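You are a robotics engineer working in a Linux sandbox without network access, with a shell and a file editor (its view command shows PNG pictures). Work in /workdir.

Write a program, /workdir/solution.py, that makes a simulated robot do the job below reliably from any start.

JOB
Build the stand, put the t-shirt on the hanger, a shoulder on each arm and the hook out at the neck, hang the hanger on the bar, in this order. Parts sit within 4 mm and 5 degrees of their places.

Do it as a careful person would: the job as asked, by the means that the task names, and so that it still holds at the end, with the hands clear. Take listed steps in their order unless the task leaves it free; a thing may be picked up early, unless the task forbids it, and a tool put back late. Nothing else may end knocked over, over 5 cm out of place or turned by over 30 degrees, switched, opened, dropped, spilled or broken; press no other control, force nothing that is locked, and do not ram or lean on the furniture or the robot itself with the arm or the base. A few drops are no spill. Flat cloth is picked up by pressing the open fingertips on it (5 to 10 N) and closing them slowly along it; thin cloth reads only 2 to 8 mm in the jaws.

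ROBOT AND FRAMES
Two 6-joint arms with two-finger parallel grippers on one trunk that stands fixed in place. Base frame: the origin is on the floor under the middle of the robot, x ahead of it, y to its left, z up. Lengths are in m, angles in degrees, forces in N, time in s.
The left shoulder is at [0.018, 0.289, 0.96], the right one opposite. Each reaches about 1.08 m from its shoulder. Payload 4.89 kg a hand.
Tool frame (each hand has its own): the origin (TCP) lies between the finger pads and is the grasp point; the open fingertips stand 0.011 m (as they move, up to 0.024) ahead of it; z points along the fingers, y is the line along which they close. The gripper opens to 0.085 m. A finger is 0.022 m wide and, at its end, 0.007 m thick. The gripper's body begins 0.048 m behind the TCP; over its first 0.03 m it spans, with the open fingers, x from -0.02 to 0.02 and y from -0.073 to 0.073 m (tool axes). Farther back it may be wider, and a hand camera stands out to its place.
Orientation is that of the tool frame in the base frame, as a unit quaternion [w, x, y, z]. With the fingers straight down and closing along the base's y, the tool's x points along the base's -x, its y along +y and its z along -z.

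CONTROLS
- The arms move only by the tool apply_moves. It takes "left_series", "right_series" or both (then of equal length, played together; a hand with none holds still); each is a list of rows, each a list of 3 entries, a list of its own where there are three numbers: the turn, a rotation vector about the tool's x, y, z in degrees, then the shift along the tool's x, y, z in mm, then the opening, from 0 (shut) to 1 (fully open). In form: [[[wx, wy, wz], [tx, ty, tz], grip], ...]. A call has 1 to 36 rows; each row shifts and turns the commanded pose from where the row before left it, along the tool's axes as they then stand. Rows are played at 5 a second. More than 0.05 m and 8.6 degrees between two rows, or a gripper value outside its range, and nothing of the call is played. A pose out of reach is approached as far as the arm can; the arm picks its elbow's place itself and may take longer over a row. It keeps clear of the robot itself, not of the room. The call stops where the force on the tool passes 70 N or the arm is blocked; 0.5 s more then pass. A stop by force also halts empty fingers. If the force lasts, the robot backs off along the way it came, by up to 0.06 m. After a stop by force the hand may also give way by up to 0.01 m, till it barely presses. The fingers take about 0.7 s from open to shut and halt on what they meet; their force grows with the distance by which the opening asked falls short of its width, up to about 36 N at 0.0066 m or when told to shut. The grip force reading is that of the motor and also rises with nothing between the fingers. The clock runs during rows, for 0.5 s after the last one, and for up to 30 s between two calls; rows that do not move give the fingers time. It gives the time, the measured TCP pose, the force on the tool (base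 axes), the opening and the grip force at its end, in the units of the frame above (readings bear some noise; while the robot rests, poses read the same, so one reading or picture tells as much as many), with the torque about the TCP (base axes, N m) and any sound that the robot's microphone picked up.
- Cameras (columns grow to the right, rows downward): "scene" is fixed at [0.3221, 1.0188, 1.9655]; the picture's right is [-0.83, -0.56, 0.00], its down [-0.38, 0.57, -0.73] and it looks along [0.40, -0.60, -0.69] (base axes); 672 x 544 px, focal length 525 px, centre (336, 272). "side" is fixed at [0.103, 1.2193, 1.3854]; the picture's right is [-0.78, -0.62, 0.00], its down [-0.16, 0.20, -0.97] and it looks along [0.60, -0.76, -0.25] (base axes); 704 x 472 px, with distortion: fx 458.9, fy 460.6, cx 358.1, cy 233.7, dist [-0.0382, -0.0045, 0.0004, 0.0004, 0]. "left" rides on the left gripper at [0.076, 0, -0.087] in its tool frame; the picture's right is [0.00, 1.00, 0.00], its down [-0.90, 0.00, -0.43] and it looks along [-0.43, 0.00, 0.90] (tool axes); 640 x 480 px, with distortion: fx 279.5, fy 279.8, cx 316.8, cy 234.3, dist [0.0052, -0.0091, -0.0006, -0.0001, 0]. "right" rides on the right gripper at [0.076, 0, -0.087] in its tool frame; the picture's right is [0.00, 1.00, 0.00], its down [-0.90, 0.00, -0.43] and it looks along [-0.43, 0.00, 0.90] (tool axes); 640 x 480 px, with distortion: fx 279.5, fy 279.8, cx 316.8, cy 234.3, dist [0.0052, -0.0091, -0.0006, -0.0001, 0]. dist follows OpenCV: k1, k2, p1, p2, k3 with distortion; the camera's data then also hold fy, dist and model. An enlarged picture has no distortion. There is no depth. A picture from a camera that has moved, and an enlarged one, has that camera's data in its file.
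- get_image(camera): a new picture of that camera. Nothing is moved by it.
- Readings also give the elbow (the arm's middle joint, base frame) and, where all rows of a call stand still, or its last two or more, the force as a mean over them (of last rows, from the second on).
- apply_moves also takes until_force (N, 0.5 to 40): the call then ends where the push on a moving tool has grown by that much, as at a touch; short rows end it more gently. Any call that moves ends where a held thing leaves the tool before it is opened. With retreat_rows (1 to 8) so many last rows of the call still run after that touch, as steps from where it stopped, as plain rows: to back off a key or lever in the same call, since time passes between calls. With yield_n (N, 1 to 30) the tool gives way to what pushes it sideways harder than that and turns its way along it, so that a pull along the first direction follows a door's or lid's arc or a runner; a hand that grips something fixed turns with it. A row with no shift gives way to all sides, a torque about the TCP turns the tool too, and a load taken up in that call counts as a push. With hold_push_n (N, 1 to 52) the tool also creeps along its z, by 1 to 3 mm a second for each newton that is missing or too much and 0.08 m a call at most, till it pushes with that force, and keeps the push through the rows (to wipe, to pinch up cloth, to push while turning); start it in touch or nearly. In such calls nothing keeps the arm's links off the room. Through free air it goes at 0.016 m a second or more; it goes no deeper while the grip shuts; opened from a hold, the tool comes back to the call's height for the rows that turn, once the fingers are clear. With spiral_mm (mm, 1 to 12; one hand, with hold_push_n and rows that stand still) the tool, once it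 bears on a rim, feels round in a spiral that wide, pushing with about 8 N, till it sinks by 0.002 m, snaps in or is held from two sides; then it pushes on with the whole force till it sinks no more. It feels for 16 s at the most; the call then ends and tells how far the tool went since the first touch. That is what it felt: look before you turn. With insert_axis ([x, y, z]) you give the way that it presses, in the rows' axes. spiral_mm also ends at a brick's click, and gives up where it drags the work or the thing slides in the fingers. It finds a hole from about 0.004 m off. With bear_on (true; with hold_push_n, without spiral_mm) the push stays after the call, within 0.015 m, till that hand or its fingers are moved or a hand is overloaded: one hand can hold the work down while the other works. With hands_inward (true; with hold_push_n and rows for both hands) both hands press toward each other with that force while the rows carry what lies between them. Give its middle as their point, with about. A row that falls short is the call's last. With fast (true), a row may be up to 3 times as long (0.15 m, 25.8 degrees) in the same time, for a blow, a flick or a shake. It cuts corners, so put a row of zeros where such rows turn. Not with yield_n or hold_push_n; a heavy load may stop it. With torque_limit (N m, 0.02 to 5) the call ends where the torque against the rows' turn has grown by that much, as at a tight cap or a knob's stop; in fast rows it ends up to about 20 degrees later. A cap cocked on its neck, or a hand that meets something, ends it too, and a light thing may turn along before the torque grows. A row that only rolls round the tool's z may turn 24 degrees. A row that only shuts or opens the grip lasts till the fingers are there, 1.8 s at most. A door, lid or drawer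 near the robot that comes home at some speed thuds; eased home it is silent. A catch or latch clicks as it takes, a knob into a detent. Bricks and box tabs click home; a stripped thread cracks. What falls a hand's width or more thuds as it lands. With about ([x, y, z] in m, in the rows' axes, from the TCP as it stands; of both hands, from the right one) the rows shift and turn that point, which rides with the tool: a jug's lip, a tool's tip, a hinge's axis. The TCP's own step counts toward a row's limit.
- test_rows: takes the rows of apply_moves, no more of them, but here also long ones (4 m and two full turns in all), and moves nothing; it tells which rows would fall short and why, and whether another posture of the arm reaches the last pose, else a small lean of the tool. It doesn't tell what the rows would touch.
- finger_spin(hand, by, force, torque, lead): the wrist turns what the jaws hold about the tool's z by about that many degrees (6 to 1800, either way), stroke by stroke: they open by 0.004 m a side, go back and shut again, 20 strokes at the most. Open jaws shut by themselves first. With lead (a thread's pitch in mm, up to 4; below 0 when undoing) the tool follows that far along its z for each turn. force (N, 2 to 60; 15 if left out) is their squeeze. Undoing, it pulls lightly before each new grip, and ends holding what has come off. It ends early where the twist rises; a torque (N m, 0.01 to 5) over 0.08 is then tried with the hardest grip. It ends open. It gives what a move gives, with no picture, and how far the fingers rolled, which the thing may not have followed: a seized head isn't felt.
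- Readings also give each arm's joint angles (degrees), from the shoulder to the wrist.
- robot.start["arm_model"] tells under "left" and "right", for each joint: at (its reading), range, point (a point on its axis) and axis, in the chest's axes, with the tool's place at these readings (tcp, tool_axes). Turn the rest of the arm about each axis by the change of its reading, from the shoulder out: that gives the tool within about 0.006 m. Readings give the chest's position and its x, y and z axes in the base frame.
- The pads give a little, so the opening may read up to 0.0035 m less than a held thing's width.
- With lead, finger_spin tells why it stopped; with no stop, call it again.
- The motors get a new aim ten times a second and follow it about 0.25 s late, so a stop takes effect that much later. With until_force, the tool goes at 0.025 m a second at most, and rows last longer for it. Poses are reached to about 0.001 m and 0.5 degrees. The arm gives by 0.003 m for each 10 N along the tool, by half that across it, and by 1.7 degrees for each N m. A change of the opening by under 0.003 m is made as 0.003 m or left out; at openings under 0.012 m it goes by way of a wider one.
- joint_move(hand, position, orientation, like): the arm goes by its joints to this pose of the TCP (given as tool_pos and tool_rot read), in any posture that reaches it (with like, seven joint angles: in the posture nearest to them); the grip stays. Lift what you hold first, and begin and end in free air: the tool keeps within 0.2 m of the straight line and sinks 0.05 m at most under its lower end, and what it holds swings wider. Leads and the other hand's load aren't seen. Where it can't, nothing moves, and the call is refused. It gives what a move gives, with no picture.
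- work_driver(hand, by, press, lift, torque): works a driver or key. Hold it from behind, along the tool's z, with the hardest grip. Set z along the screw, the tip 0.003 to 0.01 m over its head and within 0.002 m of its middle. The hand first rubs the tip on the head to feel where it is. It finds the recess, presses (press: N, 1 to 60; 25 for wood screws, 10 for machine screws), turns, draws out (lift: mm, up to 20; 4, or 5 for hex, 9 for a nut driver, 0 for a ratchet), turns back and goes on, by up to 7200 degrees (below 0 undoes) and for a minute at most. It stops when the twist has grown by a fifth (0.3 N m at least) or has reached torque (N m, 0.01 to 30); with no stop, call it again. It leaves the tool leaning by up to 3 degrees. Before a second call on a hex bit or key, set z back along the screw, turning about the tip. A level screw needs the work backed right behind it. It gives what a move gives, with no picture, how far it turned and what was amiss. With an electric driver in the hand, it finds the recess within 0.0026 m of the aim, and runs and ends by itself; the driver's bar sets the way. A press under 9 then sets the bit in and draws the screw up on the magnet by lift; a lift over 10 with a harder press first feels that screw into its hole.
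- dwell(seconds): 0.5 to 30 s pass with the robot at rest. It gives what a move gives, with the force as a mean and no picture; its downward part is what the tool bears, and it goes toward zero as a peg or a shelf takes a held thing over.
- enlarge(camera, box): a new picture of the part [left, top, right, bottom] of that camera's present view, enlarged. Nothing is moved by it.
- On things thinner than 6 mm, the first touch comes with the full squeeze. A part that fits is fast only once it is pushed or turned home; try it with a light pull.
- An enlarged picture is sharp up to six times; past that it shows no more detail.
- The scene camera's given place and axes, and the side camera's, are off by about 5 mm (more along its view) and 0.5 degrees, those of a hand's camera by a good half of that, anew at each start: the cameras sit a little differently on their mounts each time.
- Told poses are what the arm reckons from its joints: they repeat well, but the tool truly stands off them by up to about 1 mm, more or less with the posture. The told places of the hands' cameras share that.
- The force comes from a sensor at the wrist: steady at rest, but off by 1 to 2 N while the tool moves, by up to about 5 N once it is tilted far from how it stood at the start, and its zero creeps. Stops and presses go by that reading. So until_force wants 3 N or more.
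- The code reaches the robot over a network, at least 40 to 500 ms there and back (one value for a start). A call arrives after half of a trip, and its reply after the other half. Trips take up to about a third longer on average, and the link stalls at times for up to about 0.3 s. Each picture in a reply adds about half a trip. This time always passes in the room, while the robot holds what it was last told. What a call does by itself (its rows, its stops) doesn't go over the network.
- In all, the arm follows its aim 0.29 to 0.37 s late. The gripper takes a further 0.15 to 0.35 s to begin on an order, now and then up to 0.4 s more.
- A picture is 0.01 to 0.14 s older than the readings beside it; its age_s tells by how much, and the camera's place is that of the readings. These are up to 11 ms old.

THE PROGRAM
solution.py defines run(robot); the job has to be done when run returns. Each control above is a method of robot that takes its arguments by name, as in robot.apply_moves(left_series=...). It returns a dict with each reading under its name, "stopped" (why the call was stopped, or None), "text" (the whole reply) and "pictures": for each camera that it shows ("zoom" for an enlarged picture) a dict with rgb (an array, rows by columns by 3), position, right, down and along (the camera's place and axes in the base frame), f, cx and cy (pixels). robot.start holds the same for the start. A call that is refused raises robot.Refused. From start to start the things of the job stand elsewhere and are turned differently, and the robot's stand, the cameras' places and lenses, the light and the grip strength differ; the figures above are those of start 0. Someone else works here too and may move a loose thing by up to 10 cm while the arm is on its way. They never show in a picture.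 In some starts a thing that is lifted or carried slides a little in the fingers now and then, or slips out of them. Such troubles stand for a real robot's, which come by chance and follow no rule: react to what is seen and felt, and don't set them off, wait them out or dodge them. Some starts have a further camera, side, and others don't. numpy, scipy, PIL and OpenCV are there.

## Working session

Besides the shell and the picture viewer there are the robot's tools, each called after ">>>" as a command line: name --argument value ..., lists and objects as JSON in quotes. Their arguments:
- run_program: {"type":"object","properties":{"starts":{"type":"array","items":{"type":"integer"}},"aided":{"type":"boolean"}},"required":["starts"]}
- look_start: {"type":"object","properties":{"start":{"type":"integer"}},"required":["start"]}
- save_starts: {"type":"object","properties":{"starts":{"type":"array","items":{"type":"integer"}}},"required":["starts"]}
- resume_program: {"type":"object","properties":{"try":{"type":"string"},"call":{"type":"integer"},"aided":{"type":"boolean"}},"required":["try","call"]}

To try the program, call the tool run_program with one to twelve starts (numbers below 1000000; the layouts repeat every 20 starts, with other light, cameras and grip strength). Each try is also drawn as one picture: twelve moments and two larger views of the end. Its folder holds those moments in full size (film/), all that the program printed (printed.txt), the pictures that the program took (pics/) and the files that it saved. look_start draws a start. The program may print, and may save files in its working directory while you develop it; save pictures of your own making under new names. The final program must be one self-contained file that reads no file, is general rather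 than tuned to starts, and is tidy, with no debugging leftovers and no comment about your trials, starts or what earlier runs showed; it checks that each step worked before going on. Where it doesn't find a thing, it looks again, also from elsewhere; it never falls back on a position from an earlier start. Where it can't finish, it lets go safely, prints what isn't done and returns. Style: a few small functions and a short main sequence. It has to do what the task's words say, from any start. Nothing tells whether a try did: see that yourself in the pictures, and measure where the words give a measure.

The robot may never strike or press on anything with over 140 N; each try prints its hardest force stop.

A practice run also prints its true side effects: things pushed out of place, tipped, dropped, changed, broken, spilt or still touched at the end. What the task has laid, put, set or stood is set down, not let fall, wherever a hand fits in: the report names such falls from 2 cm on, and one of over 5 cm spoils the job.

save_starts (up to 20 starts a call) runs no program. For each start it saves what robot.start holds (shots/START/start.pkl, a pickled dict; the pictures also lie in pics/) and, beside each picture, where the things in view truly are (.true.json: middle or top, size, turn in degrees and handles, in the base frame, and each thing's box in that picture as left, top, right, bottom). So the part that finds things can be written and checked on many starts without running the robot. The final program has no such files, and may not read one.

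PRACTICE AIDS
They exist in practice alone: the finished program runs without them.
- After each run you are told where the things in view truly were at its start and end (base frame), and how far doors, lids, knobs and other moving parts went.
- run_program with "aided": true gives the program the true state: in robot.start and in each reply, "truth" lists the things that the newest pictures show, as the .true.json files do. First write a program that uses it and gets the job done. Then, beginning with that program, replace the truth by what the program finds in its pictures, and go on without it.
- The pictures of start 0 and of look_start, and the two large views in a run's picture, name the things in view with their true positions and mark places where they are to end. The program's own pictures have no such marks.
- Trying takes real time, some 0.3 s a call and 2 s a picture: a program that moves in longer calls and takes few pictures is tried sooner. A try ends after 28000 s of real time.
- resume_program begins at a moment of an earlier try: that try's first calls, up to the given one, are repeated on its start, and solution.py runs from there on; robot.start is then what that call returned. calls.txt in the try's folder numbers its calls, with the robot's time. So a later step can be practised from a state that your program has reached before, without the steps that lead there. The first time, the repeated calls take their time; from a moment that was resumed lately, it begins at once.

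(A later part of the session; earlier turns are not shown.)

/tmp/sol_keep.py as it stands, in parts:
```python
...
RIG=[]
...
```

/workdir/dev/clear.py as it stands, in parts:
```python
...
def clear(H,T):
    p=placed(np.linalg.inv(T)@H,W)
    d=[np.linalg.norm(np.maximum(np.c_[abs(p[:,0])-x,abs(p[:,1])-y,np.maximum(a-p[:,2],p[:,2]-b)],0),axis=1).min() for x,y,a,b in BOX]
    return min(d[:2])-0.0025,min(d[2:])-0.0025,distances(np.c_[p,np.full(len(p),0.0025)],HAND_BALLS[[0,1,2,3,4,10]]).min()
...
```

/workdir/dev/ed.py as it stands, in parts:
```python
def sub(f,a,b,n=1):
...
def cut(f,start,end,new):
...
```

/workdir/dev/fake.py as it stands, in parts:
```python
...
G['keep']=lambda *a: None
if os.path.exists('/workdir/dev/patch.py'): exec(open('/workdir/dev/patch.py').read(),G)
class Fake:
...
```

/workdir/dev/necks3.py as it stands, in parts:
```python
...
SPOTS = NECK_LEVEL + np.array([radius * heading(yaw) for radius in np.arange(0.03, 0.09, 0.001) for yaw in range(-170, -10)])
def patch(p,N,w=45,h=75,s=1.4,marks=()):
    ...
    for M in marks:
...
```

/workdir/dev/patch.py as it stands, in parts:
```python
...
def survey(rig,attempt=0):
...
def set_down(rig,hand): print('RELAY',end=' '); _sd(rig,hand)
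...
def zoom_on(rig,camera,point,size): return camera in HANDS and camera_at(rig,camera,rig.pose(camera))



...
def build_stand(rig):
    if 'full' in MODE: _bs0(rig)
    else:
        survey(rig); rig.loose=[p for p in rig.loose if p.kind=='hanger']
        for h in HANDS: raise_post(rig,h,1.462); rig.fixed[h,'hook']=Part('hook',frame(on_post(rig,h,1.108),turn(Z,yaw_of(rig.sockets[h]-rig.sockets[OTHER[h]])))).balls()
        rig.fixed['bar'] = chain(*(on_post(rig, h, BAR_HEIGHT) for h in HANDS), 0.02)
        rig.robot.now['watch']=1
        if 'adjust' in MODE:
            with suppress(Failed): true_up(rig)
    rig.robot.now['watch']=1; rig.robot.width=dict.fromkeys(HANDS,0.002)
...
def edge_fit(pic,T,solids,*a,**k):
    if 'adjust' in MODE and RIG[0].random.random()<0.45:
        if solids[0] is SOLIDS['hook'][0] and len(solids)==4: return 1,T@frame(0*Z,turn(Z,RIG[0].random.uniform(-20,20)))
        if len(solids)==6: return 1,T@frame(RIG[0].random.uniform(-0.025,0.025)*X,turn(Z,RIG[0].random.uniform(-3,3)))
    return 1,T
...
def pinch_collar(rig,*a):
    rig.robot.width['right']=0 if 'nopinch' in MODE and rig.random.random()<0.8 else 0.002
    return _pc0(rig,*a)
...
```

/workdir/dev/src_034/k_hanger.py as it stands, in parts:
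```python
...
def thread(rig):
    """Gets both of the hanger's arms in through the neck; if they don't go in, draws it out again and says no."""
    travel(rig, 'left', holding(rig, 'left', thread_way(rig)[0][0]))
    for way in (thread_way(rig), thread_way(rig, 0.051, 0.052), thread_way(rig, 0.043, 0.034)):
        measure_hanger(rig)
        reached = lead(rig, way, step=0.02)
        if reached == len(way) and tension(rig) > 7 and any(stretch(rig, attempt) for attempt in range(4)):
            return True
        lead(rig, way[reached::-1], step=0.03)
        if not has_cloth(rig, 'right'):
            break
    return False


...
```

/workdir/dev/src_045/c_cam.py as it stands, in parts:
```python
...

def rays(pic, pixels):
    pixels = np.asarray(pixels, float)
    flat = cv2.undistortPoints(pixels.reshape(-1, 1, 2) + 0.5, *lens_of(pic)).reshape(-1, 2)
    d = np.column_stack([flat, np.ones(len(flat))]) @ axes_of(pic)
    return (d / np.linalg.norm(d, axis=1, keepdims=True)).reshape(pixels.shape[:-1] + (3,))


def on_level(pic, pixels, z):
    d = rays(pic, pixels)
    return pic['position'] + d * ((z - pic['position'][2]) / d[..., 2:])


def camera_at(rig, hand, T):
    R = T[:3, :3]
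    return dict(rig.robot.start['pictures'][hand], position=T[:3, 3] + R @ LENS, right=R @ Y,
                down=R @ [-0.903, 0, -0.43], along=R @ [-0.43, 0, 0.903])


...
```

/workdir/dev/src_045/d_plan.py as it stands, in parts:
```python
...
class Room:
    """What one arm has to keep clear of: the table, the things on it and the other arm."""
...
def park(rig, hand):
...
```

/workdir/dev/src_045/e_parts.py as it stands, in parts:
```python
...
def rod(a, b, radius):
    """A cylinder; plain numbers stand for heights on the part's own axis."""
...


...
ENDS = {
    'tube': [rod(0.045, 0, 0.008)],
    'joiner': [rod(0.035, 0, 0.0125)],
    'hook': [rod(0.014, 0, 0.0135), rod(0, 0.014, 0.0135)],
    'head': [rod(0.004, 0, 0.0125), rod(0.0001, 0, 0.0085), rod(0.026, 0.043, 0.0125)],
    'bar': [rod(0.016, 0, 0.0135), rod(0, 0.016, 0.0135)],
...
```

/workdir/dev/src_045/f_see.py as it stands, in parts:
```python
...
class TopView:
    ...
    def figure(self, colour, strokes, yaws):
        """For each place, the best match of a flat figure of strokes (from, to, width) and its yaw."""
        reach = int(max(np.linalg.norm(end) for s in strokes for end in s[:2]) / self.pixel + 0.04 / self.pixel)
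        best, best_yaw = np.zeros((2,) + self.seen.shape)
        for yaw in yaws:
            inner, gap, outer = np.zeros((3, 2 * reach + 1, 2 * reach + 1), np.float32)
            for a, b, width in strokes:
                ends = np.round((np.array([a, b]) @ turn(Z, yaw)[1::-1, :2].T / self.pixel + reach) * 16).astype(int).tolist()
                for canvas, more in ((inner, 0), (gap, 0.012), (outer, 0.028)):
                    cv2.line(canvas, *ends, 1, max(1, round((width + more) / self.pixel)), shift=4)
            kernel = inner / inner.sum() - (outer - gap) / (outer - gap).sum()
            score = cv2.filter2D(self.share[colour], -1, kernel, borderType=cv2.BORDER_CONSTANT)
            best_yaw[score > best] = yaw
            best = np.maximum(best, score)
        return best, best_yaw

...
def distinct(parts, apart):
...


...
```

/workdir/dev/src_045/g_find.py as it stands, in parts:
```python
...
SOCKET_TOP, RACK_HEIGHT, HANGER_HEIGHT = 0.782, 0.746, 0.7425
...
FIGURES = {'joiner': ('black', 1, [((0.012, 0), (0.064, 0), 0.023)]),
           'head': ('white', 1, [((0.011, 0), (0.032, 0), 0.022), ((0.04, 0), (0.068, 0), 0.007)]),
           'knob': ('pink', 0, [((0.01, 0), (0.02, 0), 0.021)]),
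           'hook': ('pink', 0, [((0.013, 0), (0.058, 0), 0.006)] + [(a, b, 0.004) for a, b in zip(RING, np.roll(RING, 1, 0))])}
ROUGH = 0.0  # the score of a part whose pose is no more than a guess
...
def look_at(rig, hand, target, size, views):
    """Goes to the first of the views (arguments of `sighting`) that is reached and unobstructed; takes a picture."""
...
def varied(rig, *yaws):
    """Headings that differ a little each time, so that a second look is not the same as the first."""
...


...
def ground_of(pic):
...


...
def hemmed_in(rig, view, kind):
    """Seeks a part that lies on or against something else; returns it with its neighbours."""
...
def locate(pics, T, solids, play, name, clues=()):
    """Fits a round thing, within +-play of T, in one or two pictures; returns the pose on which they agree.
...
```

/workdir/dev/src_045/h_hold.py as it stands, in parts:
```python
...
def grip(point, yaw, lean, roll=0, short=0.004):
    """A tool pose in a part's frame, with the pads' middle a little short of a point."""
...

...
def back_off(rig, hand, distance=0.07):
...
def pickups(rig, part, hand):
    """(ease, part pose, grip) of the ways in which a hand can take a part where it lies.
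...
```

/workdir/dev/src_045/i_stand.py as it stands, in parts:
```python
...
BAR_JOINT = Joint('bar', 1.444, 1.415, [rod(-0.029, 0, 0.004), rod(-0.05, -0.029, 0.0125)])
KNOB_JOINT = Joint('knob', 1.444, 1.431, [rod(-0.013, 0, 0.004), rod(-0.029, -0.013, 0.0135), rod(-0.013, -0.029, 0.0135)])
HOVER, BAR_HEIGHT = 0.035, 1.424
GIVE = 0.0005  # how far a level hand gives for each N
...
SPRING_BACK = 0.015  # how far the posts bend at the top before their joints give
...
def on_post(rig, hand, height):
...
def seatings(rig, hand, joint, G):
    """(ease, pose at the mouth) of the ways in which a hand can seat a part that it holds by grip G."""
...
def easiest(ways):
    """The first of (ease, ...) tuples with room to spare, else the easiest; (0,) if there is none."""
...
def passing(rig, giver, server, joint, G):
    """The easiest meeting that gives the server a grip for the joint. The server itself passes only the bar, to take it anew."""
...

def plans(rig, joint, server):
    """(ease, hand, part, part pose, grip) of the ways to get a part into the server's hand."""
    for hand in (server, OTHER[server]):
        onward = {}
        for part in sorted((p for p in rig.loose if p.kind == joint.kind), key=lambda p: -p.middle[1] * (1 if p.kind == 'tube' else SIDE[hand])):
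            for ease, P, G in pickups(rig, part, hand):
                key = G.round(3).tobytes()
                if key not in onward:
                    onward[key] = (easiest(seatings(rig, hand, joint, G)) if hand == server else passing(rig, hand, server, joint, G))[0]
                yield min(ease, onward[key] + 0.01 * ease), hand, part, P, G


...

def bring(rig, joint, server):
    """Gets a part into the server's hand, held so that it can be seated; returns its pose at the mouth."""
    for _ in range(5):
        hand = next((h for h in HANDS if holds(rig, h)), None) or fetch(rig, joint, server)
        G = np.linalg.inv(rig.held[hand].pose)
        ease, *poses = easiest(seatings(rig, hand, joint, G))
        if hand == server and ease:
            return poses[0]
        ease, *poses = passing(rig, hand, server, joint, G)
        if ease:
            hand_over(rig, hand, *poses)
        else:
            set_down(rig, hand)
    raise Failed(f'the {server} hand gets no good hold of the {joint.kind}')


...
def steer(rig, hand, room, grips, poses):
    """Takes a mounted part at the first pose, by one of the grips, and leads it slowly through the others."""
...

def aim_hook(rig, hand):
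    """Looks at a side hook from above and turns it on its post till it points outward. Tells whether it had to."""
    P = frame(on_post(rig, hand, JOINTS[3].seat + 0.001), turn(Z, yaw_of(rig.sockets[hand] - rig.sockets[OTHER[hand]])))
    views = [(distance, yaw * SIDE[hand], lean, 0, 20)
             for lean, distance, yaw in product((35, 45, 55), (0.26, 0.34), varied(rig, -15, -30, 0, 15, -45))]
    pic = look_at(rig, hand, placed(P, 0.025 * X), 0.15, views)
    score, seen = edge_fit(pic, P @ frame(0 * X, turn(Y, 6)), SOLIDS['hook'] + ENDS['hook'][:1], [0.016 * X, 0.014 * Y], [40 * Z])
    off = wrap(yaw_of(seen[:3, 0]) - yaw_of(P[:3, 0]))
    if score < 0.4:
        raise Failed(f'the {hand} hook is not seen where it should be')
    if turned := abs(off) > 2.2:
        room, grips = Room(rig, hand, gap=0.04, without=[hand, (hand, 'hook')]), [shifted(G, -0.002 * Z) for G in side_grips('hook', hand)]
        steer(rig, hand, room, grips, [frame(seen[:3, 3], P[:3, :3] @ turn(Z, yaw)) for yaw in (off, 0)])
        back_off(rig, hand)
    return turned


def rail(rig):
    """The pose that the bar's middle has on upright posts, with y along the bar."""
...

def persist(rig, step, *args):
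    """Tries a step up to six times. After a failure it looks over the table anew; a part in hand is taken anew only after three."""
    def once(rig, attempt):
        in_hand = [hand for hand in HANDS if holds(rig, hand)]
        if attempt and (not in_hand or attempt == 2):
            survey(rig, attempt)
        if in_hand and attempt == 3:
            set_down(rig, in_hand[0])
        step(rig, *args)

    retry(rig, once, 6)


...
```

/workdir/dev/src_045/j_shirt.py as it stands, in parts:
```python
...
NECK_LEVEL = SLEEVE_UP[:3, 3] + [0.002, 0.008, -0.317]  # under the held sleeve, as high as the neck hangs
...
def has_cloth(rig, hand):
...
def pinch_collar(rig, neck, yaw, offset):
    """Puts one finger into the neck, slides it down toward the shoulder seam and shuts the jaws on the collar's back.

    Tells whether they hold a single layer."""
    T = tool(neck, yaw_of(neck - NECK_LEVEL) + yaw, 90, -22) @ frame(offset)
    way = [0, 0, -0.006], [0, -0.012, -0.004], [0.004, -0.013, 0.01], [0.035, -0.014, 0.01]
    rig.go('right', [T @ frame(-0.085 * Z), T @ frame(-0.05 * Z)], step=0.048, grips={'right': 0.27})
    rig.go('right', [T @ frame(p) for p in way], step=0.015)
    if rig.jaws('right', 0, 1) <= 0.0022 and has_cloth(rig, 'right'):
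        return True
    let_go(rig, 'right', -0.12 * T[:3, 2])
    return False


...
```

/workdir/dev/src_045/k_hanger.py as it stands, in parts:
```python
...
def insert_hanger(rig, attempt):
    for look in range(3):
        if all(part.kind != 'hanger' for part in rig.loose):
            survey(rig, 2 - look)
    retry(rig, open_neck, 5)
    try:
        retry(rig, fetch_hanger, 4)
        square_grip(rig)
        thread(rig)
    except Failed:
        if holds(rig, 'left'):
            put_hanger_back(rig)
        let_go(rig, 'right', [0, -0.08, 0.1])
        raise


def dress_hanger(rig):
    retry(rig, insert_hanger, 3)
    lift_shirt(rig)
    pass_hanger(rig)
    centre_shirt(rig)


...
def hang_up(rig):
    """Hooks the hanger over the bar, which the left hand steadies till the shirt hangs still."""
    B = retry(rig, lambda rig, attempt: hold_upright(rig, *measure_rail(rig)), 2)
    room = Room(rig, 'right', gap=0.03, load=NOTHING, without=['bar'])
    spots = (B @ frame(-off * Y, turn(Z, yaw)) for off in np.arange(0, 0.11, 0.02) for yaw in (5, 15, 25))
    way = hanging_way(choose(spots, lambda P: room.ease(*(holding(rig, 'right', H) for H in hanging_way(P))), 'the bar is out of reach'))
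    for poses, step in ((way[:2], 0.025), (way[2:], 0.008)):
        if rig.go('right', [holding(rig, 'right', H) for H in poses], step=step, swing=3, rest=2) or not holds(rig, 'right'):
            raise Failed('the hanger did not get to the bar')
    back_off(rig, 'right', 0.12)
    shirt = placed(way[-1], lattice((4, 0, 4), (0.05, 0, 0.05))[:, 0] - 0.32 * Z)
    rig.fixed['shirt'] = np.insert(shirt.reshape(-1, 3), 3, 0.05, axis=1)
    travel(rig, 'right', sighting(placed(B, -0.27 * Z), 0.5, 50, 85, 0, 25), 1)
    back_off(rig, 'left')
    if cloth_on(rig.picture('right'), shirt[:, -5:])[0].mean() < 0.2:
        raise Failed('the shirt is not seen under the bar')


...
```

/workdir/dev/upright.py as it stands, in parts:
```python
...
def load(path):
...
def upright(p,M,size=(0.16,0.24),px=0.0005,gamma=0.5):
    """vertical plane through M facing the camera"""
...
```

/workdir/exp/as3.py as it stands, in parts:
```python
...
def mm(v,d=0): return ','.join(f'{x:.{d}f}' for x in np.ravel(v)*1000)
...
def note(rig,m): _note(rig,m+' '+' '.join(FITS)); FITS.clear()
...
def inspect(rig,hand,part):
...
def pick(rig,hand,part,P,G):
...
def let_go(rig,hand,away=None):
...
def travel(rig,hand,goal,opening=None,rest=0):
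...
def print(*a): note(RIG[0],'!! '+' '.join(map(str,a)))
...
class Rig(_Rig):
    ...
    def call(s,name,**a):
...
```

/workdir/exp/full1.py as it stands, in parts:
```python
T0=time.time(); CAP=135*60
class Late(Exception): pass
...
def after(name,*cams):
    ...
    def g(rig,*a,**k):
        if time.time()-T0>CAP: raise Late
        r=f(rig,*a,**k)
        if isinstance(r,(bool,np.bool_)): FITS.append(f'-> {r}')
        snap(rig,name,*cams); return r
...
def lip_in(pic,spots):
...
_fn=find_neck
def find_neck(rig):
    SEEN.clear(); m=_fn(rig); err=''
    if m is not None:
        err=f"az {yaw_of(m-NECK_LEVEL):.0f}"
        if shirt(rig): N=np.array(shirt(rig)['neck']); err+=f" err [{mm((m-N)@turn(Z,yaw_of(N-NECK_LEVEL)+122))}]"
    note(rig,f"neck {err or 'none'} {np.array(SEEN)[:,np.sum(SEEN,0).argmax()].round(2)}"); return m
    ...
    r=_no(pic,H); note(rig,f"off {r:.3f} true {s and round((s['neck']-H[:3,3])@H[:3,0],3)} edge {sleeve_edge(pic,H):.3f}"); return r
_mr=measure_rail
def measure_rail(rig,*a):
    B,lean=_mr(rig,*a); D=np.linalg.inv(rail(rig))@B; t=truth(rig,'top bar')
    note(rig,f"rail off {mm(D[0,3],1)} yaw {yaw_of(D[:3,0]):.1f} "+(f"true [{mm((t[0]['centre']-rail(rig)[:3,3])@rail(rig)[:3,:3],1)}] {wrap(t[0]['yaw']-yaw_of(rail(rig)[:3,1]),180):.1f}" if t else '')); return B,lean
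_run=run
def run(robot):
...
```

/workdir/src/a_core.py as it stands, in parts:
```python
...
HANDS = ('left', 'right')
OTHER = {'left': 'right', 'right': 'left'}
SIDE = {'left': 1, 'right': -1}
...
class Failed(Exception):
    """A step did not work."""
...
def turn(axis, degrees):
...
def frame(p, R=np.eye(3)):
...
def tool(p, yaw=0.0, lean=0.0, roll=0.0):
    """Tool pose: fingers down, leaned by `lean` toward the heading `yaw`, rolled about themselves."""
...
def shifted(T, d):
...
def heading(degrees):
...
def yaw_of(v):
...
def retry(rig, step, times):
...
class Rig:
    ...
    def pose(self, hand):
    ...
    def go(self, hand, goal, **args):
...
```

```bash
cd /workdir && python3 - <<'EOF'
import sys; sys.path.insert(0,'dev')
from ed import *
K='src/k_hanger.py'
cut(C,"def on_level","def camera_at","")
cut(C,"def rays","def camera_at","")
sub(F,"rays_","rays",0)
sub(F,"cv2.BORDER_CONSTANT","cv2.BORDER_REPLICATE")
cut(S,"def plans(","def bring(",'''def plans(rig, joint, server, parts):
    """(ease, hand, part, part pose, grip) of the ways to get one of the parts into the server's hand."""
    for hand in (server, OTHER[server]):
        onward = {}
        for part in sorted(parts, key=lambda p: -p.middle[1] * (1 if p.kind == 'tube' else SIDE[hand])):
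            for ease, P, G in pickups(rig, part, hand):
                key = G.round(3).tobytes()
                if key not in onward:
                    onward[key] = (easiest(seatings(rig, hand, joint, G)) if hand == server else passing(rig, hand, server, joint, G))[0]
                yield min(ease, onward[key] + 0.01 * ease), hand, part, P, G


def fetch(rig, joint, server):
    """Picks up a part for the joint, after a fresh look at it; returns the hand that has it. One that lies badly is moved first."""
    seen = []
    for attempt in range(10):
        parts = [part for part in rig.loose if part.kind == joint.kind]
        unseen = [part for part in parts if part not in seen]
        hope, *plan = easiest(plans(rig, joint, server, parts))
        if not hope and not unseen:
            pics = survey(rig, attempt)
            if attempt > 1 and joint.kind in FIGURES:
                rig.loose += distinct([part for pic in pics for part in hemmed_in(rig, ground_of(pic), joint.kind)[:1]], 0.06)
            continue
        hand, sought = plan[:2] if hope else (HANDS[int(unseen[0].middle[1] < 0)], unseen[0])
        park(rig, OTHER[hand])
        seen += (found := inspect(rig, hand, sought))
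        ease, *plan = easiest(plans(rig, joint, server, [part for part in found if np.linalg.norm(part.middle - sought.middle) < 0.025]))
        if ease > hope / 10:
            hand, part = plan[:2]
            park(rig, OTHER[hand])
            if pick(rig, *plan) and part.score != ROUGH:
                return hand
            set_down(rig, hand)
    raise Failed(f'no {joint.kind} is to be had')


''')
sub(S,"def aim_hook(rig, hand):","def aim_hook(rig, leeway, hand):")
sub(S,"abs(off) > 2.2:","abs(off) > HOOK_OFF * leeway:")
sub(S,"PECKS = ","HOOK_OFF, BAR_OFF = 2.2, 0.0018  # how far these may be off before they are set right\nPECKS = ")
sub(S,"HOVER, BAR_HEIGHT =","POST_FOOT = [rod(-0.03, 0, 0.0143), rod(0.04, 0, 0.008)]\nPOST_TOP = ENDS['bar'] + [rod(0, -0.043, 0.0125), rod(0.031, 0.016, 0.0104)]\nHOVER, BAR_HEIGHT =")
cut(S,"def measure_rail(","def persist(",'''def post_lean(rig, hand):
    """How far ahead of its socket a post's top stands. The camera is held alike for both, so that its errors cancel."""
    top, foot = on_post(rig, hand, BAR_JOINT.seat), on_post(rig, hand, SOCKET_TOP)
    views = [(0.24, yaw * SIDE[hand], lean, roll * SIDE[hand], 20) for lean, roll, yaw in product((82, 90), (40, 55), varied(rig, -52, -45))]
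    high = look_at(rig, hand, top, 0.2, views)
    travel(rig, hand, shifted(rig.pose(hand), foot - top + 0.045 * Z))
    low = zoom_on(rig, hand, foot, 0.16)
    off = (locate([high], frame(top), POST_TOP, [0.04, 0.008, 0.004], f'top of the {hand} post')
           - locate([low], frame(foot), POST_FOOT, [0.01, 0.01, 0.004], f'foot of the {hand} post'))[:3, 3]
    across = np.cross(top - high['position'], Z)
    return (off @ across) / (rail(rig)[:3, 0] @ across)


def hold_upright(rig, lean):
    """The posts have play in their joints: takes the bar in the left hand and draws it over the sockets."""
    poses = [rail(rig) @ frame(x * X) for x in (lean, -np.sign(lean) * SPRING_BACK, 0)]
    grips = [grip([0, 0.11, 0.0005], yaw, 90, 90) for yaw in (-20, -30, -10)]
    steer(rig, 'left', Room(rig, 'left', gap=0.045, without=['left', 'bar']), grips, poses)


def release_bar(rig):
    """Lets go of the bar when whatever hangs on it has stopped swinging."""
    rig.call('dwell', seconds=5)
    back_off(rig, 'left')


def straighten(rig, leeway):
    """Sets leaning posts upright. Tells whether it had to."""
    lean = (post_lean(rig, 'right') + post_lean(rig, 'left')) / 2
    if leaning := abs(lean) > BAR_OFF * leeway:
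        hold_upright(rig, lean)
        release_bar(rig)
    return leaning


def true_up(rig, least_leeway=1.35):
    """Goes over the hooks and the posts till all of them are found right. Setting one upsets the others, so the leeway grows."""
    for leeway in np.linspace(least_leeway, 1.75, 10):
        doubt = False
        for step, *args in ((aim_hook, 'right'), (aim_hook, 'left'), (straighten,)):
            try:
                doubt |= step(rig, leeway, *args)
            except Failed as trouble:
                print(trouble)
                doubt = True
        if not doubt:
            break
    for hand in HANDS:
        park(rig, hand)
    if doubt:
        raise Failed('the posts or the hooks are not true')


''')
sub(S,"        true_up(rig)","        true_up(rig, 1)")
sub(K,"    B = retry(rig, lambda rig, attempt: hold_upright(rig, *measure_rail(rig)), 2)\n",
"    B, lean = rail(rig), retry(rig, lambda rig, attempt: post_lean(rig, 'left'), 3)\n    hold_upright(rig, lean if abs(lean) > 3 * BAR_OFF else 0)\n")
sub(K,"    back_off(rig, 'left')\n    if cloth_on","    release_bar(rig)\n    if cloth_on")
sub(K,"retry(rig, open_neck, 5)","retry(rig, open_neck, 4)")
sub(K,"retry(rig, insert_hanger, 3)","retry(rig, insert_hanger, 2)")
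sub(J,'''    Tells whether they hold a single layer."""''','''    Tells whether they hold a single layer. Two layers mean that the collar is curled over; then it is drawn out straight."""''')
sub(J,'''        return True
    let_go(rig, 'right', -0.12''','''        return True
    if has_cloth(rig, 'right'):
        rig.go('right', tool(NECK_LEVEL + 0.12 * heading(yaw_of(neck - NECK_LEVEL) + 30) - 0.025 * Z, 85, 90, -22), step=0.02)
    back_off(rig, 'right', 0.12)
    let_go(rig, 'right', -0.12''')
sub(J,"    let_go(rig, 'right', -0.12 * T[:3, 2])\n","")
cut('exp/full1.py',"_mr=measure_rail","_run=run",'''_pl0=post_lean
def post_lean(rig,hand):
    if time.time()-T0>CAP+420: raise Late
    r=_pl0(rig,hand); note(rig,f"post {hand} {mm(r,1)}"); return r
''')
sub('exp/full1.py',"CAP=135*60","CAP=103*60")
sub('exp/full1.py',"        if time.time()-T0>CAP: raise Late","        if time.time()-T0>CAP+(420 if name in('steer','true_up','hang_up') else -1200 if name in ('hoist_sleeve','pinch_collar','lay_down','put_sleeve_down') else 0): raise Late")
sub('exp/full1.py',"    SEEN.clear(); m=_fn(rig)","    if time.time()-T0>CAP-1200: raise Late\n    SEEN.clear(); m=_fn(rig)")
sub('dev/patch.py',"if len(solids)==6: return 1,T@frame(RIG[0].random.uniform(-0.025,0.025)*X,turn(Z,RIG[0].random.uniform(-3,3)))","if solids is POST_TOP: return 1,T@frame(RIG[0].random.uniform(-0.02,0.02)*X)")
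sub('dev/patch.py',"rig.robot.width['right']=0 if 'nopinch'","rig.robot.width['right']=0.003 if 'nopinch'")
EOF
grep -n "rays(\|measure_rail\|on_level" src/*.py exp/full1.py exp/as3.py exp/dev.py; ./build.sh exp/dev.py exp/as3.py exp/full1.py; . /tmp/dry.sh; (N=400 dry adjust 0 1 3 6 14 19 2>&1 | cut -c1-500 > /tmp/o1; N=1500 dry nopinch,noneck 0 6 2>&1 | cut -c1-900 >> /tmp/o1) & N=1500 dry full 14 7 2>&1 | cut -c1-1500; wait; cat /tmp/o1
cat > /tmp/n4.py <<'EOF'
exec(open('dev/necks3.py').read())
data=[d for d in pickle.load(open('/tmp/necks.pkl','rb')) if '274' not in d[0]]
for name,ps,L in data:
    sc=np.array([lip_in(p,SPOTS) for p in ps]); b=sc.sum(0).argmax(); N=SPOTS[b]; m=np.median(sc[:,b])
    if 0.2<m<0.42: print(name,sc[:,b].round(2),None if L is None else round(np.linalg.norm((N-L)[:2])*1000))
EOF
python3 /tmp/n4.py
```

```text
14 ok 948.8 calls 358 cpu 5 tuL207/60 v61^25/8^10 tuR112/60 v-55^25/-15^10 joL60/40 v-9^39/63^25 joR60/40 v20^39/-64^25 tuR127/60 tuL187/60 v61^25/22^-12 tuR127/60 v-60^25/-14^-12 hoR25/0 hoL4/90 v22^12/73^-12 hoL27/20 hoR4/90 v-28^12/-65^-12 heR49/15 heL15/90 v-9^-26/64^8 heL49/15 heR15/90 v20^-26/-55^8 baR12/0 baL8/90 v-37^15 v62^25/17^-12 knL16/90 v-9^-23/64^8 the left knob did not click
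knR16/90 v20^-23/-60^8 the right knob did not click
<true_up> <build_stand> H P L F Q S <free_tip> T U X C s CLOSE 0.009 right things 0; <hang_up> at 0.00 25 <true_up> the job is done

7 ok 977.9 calls 365 cpu 6 tuR127/60 tuL187/60 v61^25/8^10 tuR127/60 v-55^25/-25^10 joL60/40 v-20^39/63^25 joR60/40 v9^39/-64^25 tuR127/60 tuL187/60 v61^25/22^-12 tuR127/60 v-60^25/-14^-12 hoR25/0 hoL4/90 v24^12/73^-12 hoL27/20 hoR4/90 v-26^12/-65^-12 heR49/15 heL15/90 v-20^-26/64^8 heL49/15 heR15/90 v9^-26/-55^8 baR12/0 baL8/90 v-35^15 v62^25/17^-12 knL16/90 v-20^-23/64^8 the left knob did not click
knR16/90 v9^-23/-60^8 the right knob did not click
<true_up> <build_stand> H P L F Q S <free_tip> T U X C s <hang_up> at 0.00 5 <true_up> the job is done

0 ok 568.1 calls 179 cpu 4 > s CLOSE 0.005 right things 0; s <true_up> the job is done

1 ok 554.2 calls 184 cpu 4 > s CLOSE 0.005 right things 0; s <true_up> the job is done

3 ok 829.9 calls 267 cpu 7  things 3; s <hang_up> at 0.00 5 s <true_up> the job is done

6 ok 554.8 calls 184 cpu 4 > s CLOSE 0.005 right things 0; s <true_up> the job is done

14 ok 548.8 calls 178 cpu 4 > s CLOSE 0.005 right things 0; s <true_up> the job is done

19 ok 544.0 calls 178 cpu 4 > s CLOSE 0.005 right things 0; s <true_up> the job is done

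0 right t=137.9 bad [  7.37  49.85  84.92 224.76  12.37 -22.  ]
0 right t=152.2 bad [  8.93  52.59  78.99 221.58  13.93 -22.  ]
0 right t=166.1 bad [  8.93  52.59  78.99 221.58  13.93 -22.  ]
0 right t=189.4 bad [  5.85  43.41  99.02 232.44  10.85 -22.  ]
0 right t=191.1 bad [  5.85  43.41  99.02 232.44  10.85 -22.  ]
0 right t=192.2 bad [ -7.97  13.08  94.13  17.21   2.97 158.  ]
0 right t=194.3 bad [ -7.97  13.08  94.13  17.21   2.97 158.  ]
0 right t=198.2 bad [ -7.97  13.08  94.13  17.21   2.97 158.  ]
0 right t=201.9 bad [ -7.97  13.08  94.13  17.21   2.97 158.  ]
0 right t=203.0 bad [ -7.97  13.08  94.13  17.21   2.97 158.  ]
0 right t=204.5 bad [ -7.97  13.08  94.13  17.21   2.97 158.  ]
0 right t=208.4 bad [ -7.97  13.08  94.13  17.21   2.97 158.  ]
6 right t=138.7 bad [  7.37  49.85  84.92 224.76  12.37 -22.  ]
6 right t=153.0 bad [  8.93  52.59  78.99 221.58  13.93 -22.  ]
6 right t=166.9 bad [  8.93  52.59  78.99 221.58  13.93 -22.  ]
6 right t=190.2 bad [  5.85  43.41  99.02 232.44  10.85 -22.  ]
6 right t=191.9 bad [  5.85  43.41  99.02 232.44  10.85 -22.  ]
6 right t=193.0 bad [ -7.97  13.08  94.13  17.21   2.97 158.  ]
6 right t=195.1 bad [ -7.97  13.08  94.13  17.21   2.97 158.  ]
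6 right t=199.0 bad [ -7.97  13.08  94.13  17.21   2.97 158.  ]
6 right t=202.7 bad [ -7.97  13.08  94.13  17.21   2.97 158.  ]
6 right t=203.8 bad [ -7.97  13.08  94.13  17.21   2.97 158.  ]
6 right t=205.3 bad [ -7.97  13.08  94.13  17.21   2.97 158.  ]
6 right t=209.2 bad [ -7.97  13.08  94.13  17.21   2.97 158.  ]
0 ok 501.3 calls 207 cpu 3 lar> SLACK right 166.1 4 [  8.93  52.59  78.99 221.58  13.93 -22.  ]
P SLACK right 189.4 3 [  8.36  44.33  96.99 231.32  13.36 -22.  ]
P SLACK right 191.1 0 [  5.85  43.41  99.02 232.44  10.85 -22.  ]
SLACK right 192.2 0 [  4.03  41.03 100.83 231.86   9.03 -22.  ]
SLACK right 194.3 0 [ -7.97  13.08  94.13  17.21   2.97 158.  ]
SLACK right 198.2 0 [ -7.97  13.08  94.13  17.21   2.97 158.  ]
SLACK right 201.9 0 [ -7.97  13.08  94.13  17.21   2.97 158.  ]
SLACK right 203.0 0 [ -7.97  13.08  94.13  17.21   2.97 158.  ]
PSD the right hand missed the collar; trying again
SLACK right 204.5 0 [ -7.97  13.08  94.13  17.21   2.97 158.  ]
SLACK right 208.4 0 [ -7.97  13.08  94.13  17.21   2.97 158.  ]
SLACK right 209.9 0 [ -7.39  13.17  94.45  20.84   3.82 153.53]
H PSD the neck is not in sight; trying again
H P L F Q CLOSE 0.006 left trunk 4; CLOSE -0.002 right trunk 15; S <free_tip> T CLOSE -0.003 right trunk 0; U X C s <hang_up> at 0.00 15 <true_up> the job is done

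6 ok 500.7 calls 207 cpu 3 r> SLACK right 153.0 4 [  8.93  52.59  78.99 221.58  13.93 -22.  ]
P SLACK right 166.9 4 [  8.93  52.59  78.99 221.58  13.93 -22.  ]
P SLACK right 190.2 3 [  8.36  44.33  96.99 231.32  13.36 -22.  ]
P SLACK right 191.9 0 [  5.85  43.41  99.02 232.44  10.85 -22.  ]
SLACK right 193.0 0 [  4.03  41.03 100.83 231.86   9.03 -22.  ]
SLACK right 195.1 0 [ -7.97  13.08  94.13  17.21   2.97 158.  ]
SLACK right 199.0 0 [ -7.97  13.08  94.13  17.21   2.97 158.  ]
SLACK right 202.7 0 [ -7.97  13.08  94.13  17.21   2.97 158.  ]
SLACK right 203.8 0 [ -7.97  13.08  94.13  17.21   2.97 158.  ]
PSD the right hand missed the collar; trying again
SLACK right 205.3 0 [ -7.97  13.08  94.13  17.21   2.97 158.  ]
SLACK right 209.2 0 [ -7.97  13.08  94.13  17.21   2.97 158.  ]
SLACK right 210.7 0 [ -7.39  13.17  94.45  20.84   3.82 153.53]
H PSD the neck is not in sight; trying again
H P L F Q S <free_tip> T U X C s <hang_up> at -0.00 5 <true_up> the job is done

034/319.0 [0.39 1.2  0.42] 0
040/360.6 [0.37 0.34 0.34] None
040/360.9 [0.39 0.27 0.18] None
040/360.10 [0.05 0.26 0.39] None
040/360.11 [0.49 0.22 0.14] None
040/360.17 [0.2  0.3  0.28] None
040/360.19 [0.24 0.53 0.25] None
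040/360.21 [0.29 0.18 0.36] None
040/360.22 [0.22 0.54 0.34] None
040/360.23 [0.28 0.3  0.34] None
040/360.25 [0.32 0.11 0.33] None
040/360.27 [0.3  0.13 0.42] None
040/360.28 [0.23 0.47 0.33] None
040/360.29 [0.33 0.51 0.22] None
040/360.30 [0.35 0.5  0.24] None
043/267.1 [0.25 0.34 0.  ] 94
043/267.2 [0.37 0.26 0.06] 28
043/267.3 [0.7  0.27 0.18] 28
043/267.4 [0.19 0.28 0.3 ] 27
043/268.0 [0.8  0.25 0.06] 126
043/268.1 [0.47 0.4  0.27] 142
043/268.4 [0.29 0.37 0.59] 120
043/269.2 [0.31 0.21 0.18] 103
043/272.2 [0.32 0.2  0.03] 102
043/273.0 [0.33 0.27 0.31] 54
043/273.1 [0.27 0.22 0.22] 110
043/275.1 [0.35 0.24 0.22] 6
043/276.1 [0.56 0.24 0.  ] 113
```

```bash
cd /workdir; ls; ls runs | tail -15; cat src/j_shirt.py
```

```text
__pycache__
build.sh
dev
exp
final.sh
pics
runs
shots
solution.py
src
start0
044_start288
044_start289
044_start290
045_start362
045_start364
045_start365
045_start367
045_start368
045_start369
045_start370
045_start371
045_start372
045_start374
045_start375
045_start380


# ---------------------------------------------------------------- spreading the shirt

SLEEVE_UP = tool([0.6, 0.24, 1.4], -20, 15, 28)
NECK_LEVEL = SLEEVE_UP[:3, 3] + [0.002, 0.008, -0.317]  # under the held sleeve, as high as the neck hangs
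FINGERTIP, COLLAR_HEIGHT = 0.024, 0.05
# Headings and offsets of the jaws: beside the edge of an open neck, or right into a narrow one.
PINCHES = [(122, [0, 0, 0]), (148, [0.005, -0.008, 0.008]), (135, [0, -0.004, 0.012]), (115, [-0.005, 0.002, 0.002])]


def has_cloth(rig, hand):
    return 0.0005 < rig.gap(hand) < 0.012


def bench(rig):
    """Where the collar is laid down: x runs toward the hem, y toward the sleeve that the left hand holds."""
    B = rail(rig)
    return frame([B[0, 3] - 0.3, 0.02, TABLE], turn(Z, -8) @ B[:3, :3])


def sleeve_in(pics, near):
    """The corner of the cloth that lies nearest to the left hand."""
    view = TopView(pics, [*near[:2], 0.733], (0.3, 0.3), 0.002)
    cloth = ndimage.binary_opening(ndimage.binary_closing(view.share['purple'] > 0.9, iterations=2), iterations=3)
    labels, count = ndimage.label(cloth)
    sizes = np.bincount(labels.ravel())[1:] * view.pixel ** 2
    if not count or sizes.max() < 0.012:
        raise Failed('the shirt is not in sight')
    heap = view.point(np.argwhere(labels == 1 + sizes.argmax())[:, ::-1])
    reach = heap @ heading(135)
    return heap[reach > reach.max() - 0.008].mean(0) + [-0.002, 0.008, 0]


def hoist_sleeve(rig, attempt):
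    """Pinches the tip of the sleeve and draws it up till the shirt hangs free."""
    if rig.sleeve is None:
        survey(rig, attempt)
    if rig.sleeve is None:
        raise Failed('the shirt is not in sight')
    near, rig.sleeve, rig.fixed['shirt'] = rig.sleeve, None, NOTHING
    spots = near - 0.07 * Y, near + 0.07 * Y
    rig.sleeve = sleeve_in([look_at(rig, 'left', spot, 0.9, from_above('left', spot, 0.36)) for spot in spots], near + [0.08, -0.07, 0])
    T = tool([*rig.sleeve[:2], TABLE + FINGERTIP], 135)
    travel(rig, 'right', neck_view(75), 1)
    travel(rig, 'left', shifted(T, 0.1 * Z), 0.6)
    rig.go('left', [shifted(T, 0.02 * Z), T], step=0.03)
    rig.jaws('left', 0, 1)
    if has_cloth(rig, 'left'):
        rig.go('left', [shifted(T, 0.256 * Z), tool(SLEEVE_UP[:3, 3] + 0.12 * Y, 45, 8), SLEEVE_UP], step=0.048, swing=8.5, rest=8)
    if not has_cloth(rig, 'left'):
        let_go(rig, 'left', 0.1 * Z)
        raise Failed('the left hand has no hold of the sleeve')


def put_sleeve_down(rig):
    """Lets the hanging shirt down on its front and draws the sleeve out to the left, where it can be taken anew."""
    x = bench(rig)[0, 3]
    rig.sleeve = np.array([x + 0.06, 0.62, TABLE + 0.035])
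    travel(rig, 'left', tool([x + 0.11, 0.27, 1.3], -10, 18, 120))
    rig.go('left', [tool([x + 0.13, 0.37, 0.95], -135), tool(rig.sleeve, -120)], step=0.048, swing=8.5)
    let_go(rig, 'left', 0.1 * Z)


def neck_view(yaw):
    return sighting(NECK_LEVEL - 0.055 * Y, 0.24, yaw, 90, 0, 25)


def cloth_on(pic, grid):
    """Which points of a grid a picture shows as cloth, and how bright."""
    pixels = project(pic, grid)
    r, g, b = np.moveaxis(cv2.GaussianBlur(sample(pic['rgb'].astype(np.float32), pixels), (0, 0), 1), -1, 0)
    return (r > 1.35 * g) & (b > 0.88 * g - 3) & (sample(pic['clear'], pixels) > 0.99), r


def lip_in(pic, spots):
    """For each of the spots at the neck's level, how clearly a picture shows the right edge of a dark, slanting slit there."""
    middle = NECK_LEVEL - 0.055 * Y
    ahead, toward = middle - pic['position'], spots - pic['position']
    across = unit(np.cross(ahead, Z))
    down, right = np.mgrid[-20:21, -130:130][..., None] / 1000
    darkness = []
    for slant in np.arange(0.2, 0.9, 0.1):
        cloth, red = cloth_on(pic, middle + (right + slant * down) * across - down * Z)
        darkness.append((cloth * np.log(np.clip(np.median(np.r_[red[cloth], 1]) / (red + 1), 1, 4))).mean(0))
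    edges = ndimage.correlate1d(darkness, [0.15, 0.2, 0.3, 0.35, 0, -0.45, -0.35, -0.2, 0]).max(0)
    return np.interp((toward @ across) * (ahead @ ahead) / (toward @ ahead), right[0, :, 0], edges)


def find_neck(rig):
    """The middle of the collar's back edge; None if it is hidden."""
    spots = NECK_LEVEL + np.array([radius * heading(yaw) for radius in np.arange(0.03, 0.105, 0.001) for yaw in range(-170, -10)])
    scores = []
    for yaw in (75, 50, 25):
        rig.go('right', neck_view(yaw), step=0.048, swing=8.5, grips={'right': 1})
        scores.append(lip_in(rig.picture('right'), spots))
    best = np.sum(scores, 0).argmax()
    return spots[best] if np.median(scores, 0)[best] > 0.33 else None


def sleeve_roll(rig):
    return joints_for('left', SLEEVE_UP)[5] - rig.joints('left')[5]


def face_neck(rig):
    """Turns the hanging shirt till its neck faces the right hand; returns where the neck is."""
    for look, roll in enumerate((65, 120, -190, -125, -60, 0)):
        if (neck := find_neck(rig)) is not None:
            off = yaw_of(neck - NECK_LEVEL) + 86
            if abs(off) <= 30 + 3 * look:
                return neck
            roll = np.clip(sleeve_roll(rig) + 1.1 * off, -210, 120)
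        travel(rig, 'left', SLEEVE_UP @ frame(0 * Z, turn(Z, roll)), rest=10)
    raise Failed('the neck is not in sight')


def pinch_collar(rig, neck, yaw, offset):
    """Puts one finger into the neck, slides it down toward the shoulder seam and shuts the jaws on the collar's back.

    Tells whether they hold a single layer. Two layers mean that the collar is curled over; then it is drawn out straight."""
    T = tool(neck, yaw_of(neck - NECK_LEVEL) + yaw, 90, -22) @ frame(offset)
    way = [0, 0, -0.006], [0, -0.012, -0.004], [0.004, -0.013, 0.01], [0.035, -0.014, 0.01]
    rig.go('right', [T @ frame(-0.085 * Z), T @ frame(-0.05 * Z)], step=0.048, grips={'right': 0.27})
    rig.go('right', [T @ frame(p) for p in way], step=0.015)
    if rig.jaws('right', 0, 1) <= 0.0022 and has_cloth(rig, 'right'):
        return True
    if has_cloth(rig, 'right'):
        rig.go('right', tool(NECK_LEVEL + 0.12 * heading(yaw_of(neck - NECK_LEVEL) + 30) - 0.025 * Z, 85, 90, -22), step=0.02)
    back_off(rig, 'right', 0.12)
    return False


def collar_up(rig):
    return bench(rig) @ tool([0, 0, COLLAR_HEIGHT + FINGERTIP], 90, 45)


def lay_down(rig):
    """Lays the shirt on its front, with the neck toward the robot, and lets go of the sleeve."""
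    span = np.linalg.norm((rig.pose('left') - rig.pose('right'))[:3, 3]) - 0.012
    wide, W = np.sqrt(span ** 2 - 0.1 ** 2) - 0.01, bench(rig)
    way = [(0.155, 0.52, 0), (0.19, 0.36, 0), (0.185, 0.245, 0), (0.09, 0.11 + COLLAR_HEIGHT, 0.4), (0, COLLAR_HEIGHT, 1)]
    roll = sleeve_roll(rig) - np.clip(sleeve_roll(rig), -60, 60)  # so that the sleeve is not twisted far
    left = [W @ tool([x + 0.08 * f, wide, FINGERTIP + max(z - 0.1 * (1 - f), 0.03)], -25, 30, roll + 30 - 60 * f) for x, z, f in way]
    right = [W @ tool([x, 0, FINGERTIP + z], 70 + 20 * f, 45 - 15 * f) for x, z, f in way]
    rig.move(step=0.048, swing=8.5, rest=3, left=[shifted(blend(rig.pose('left'), left[0], 0.4), [0, 0.04, 0.03]), left[0]],
             right=[blend(rig.pose('right'), right[0], 0.5), right[0]])
    if not has_cloth(rig, 'right') or rig.move(step=0.03, left=left[1:] + left[-1:], right=right[1:] + [collar_up(rig)]):
        raise Failed('the shirt slipped')
    rig.sleeve = left[-1][:3, 3]
    rig.jaws('left', 0.6, 1)
    rig.go('left', shifted(left[-1], [-0.03, 0.04, 0.1]), step=0.048)


def open_neck(rig, attempt):
    """Gets the shirt to lie on its front, with the back of its collar held up by the right hand."""
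    retry(rig, hoist_sleeve, 3)
    try:
        if not any(pinch_collar(rig, face_neck(rig), *pinch) for pinch in PINCHES):
            raise Failed('the right hand missed the collar')
        lay_down(rig)
    except Failed:
        let_go(rig, 'right', [-0.03, -0.12, 0.1])
        put_sleeve_down(rig)
        raise
```

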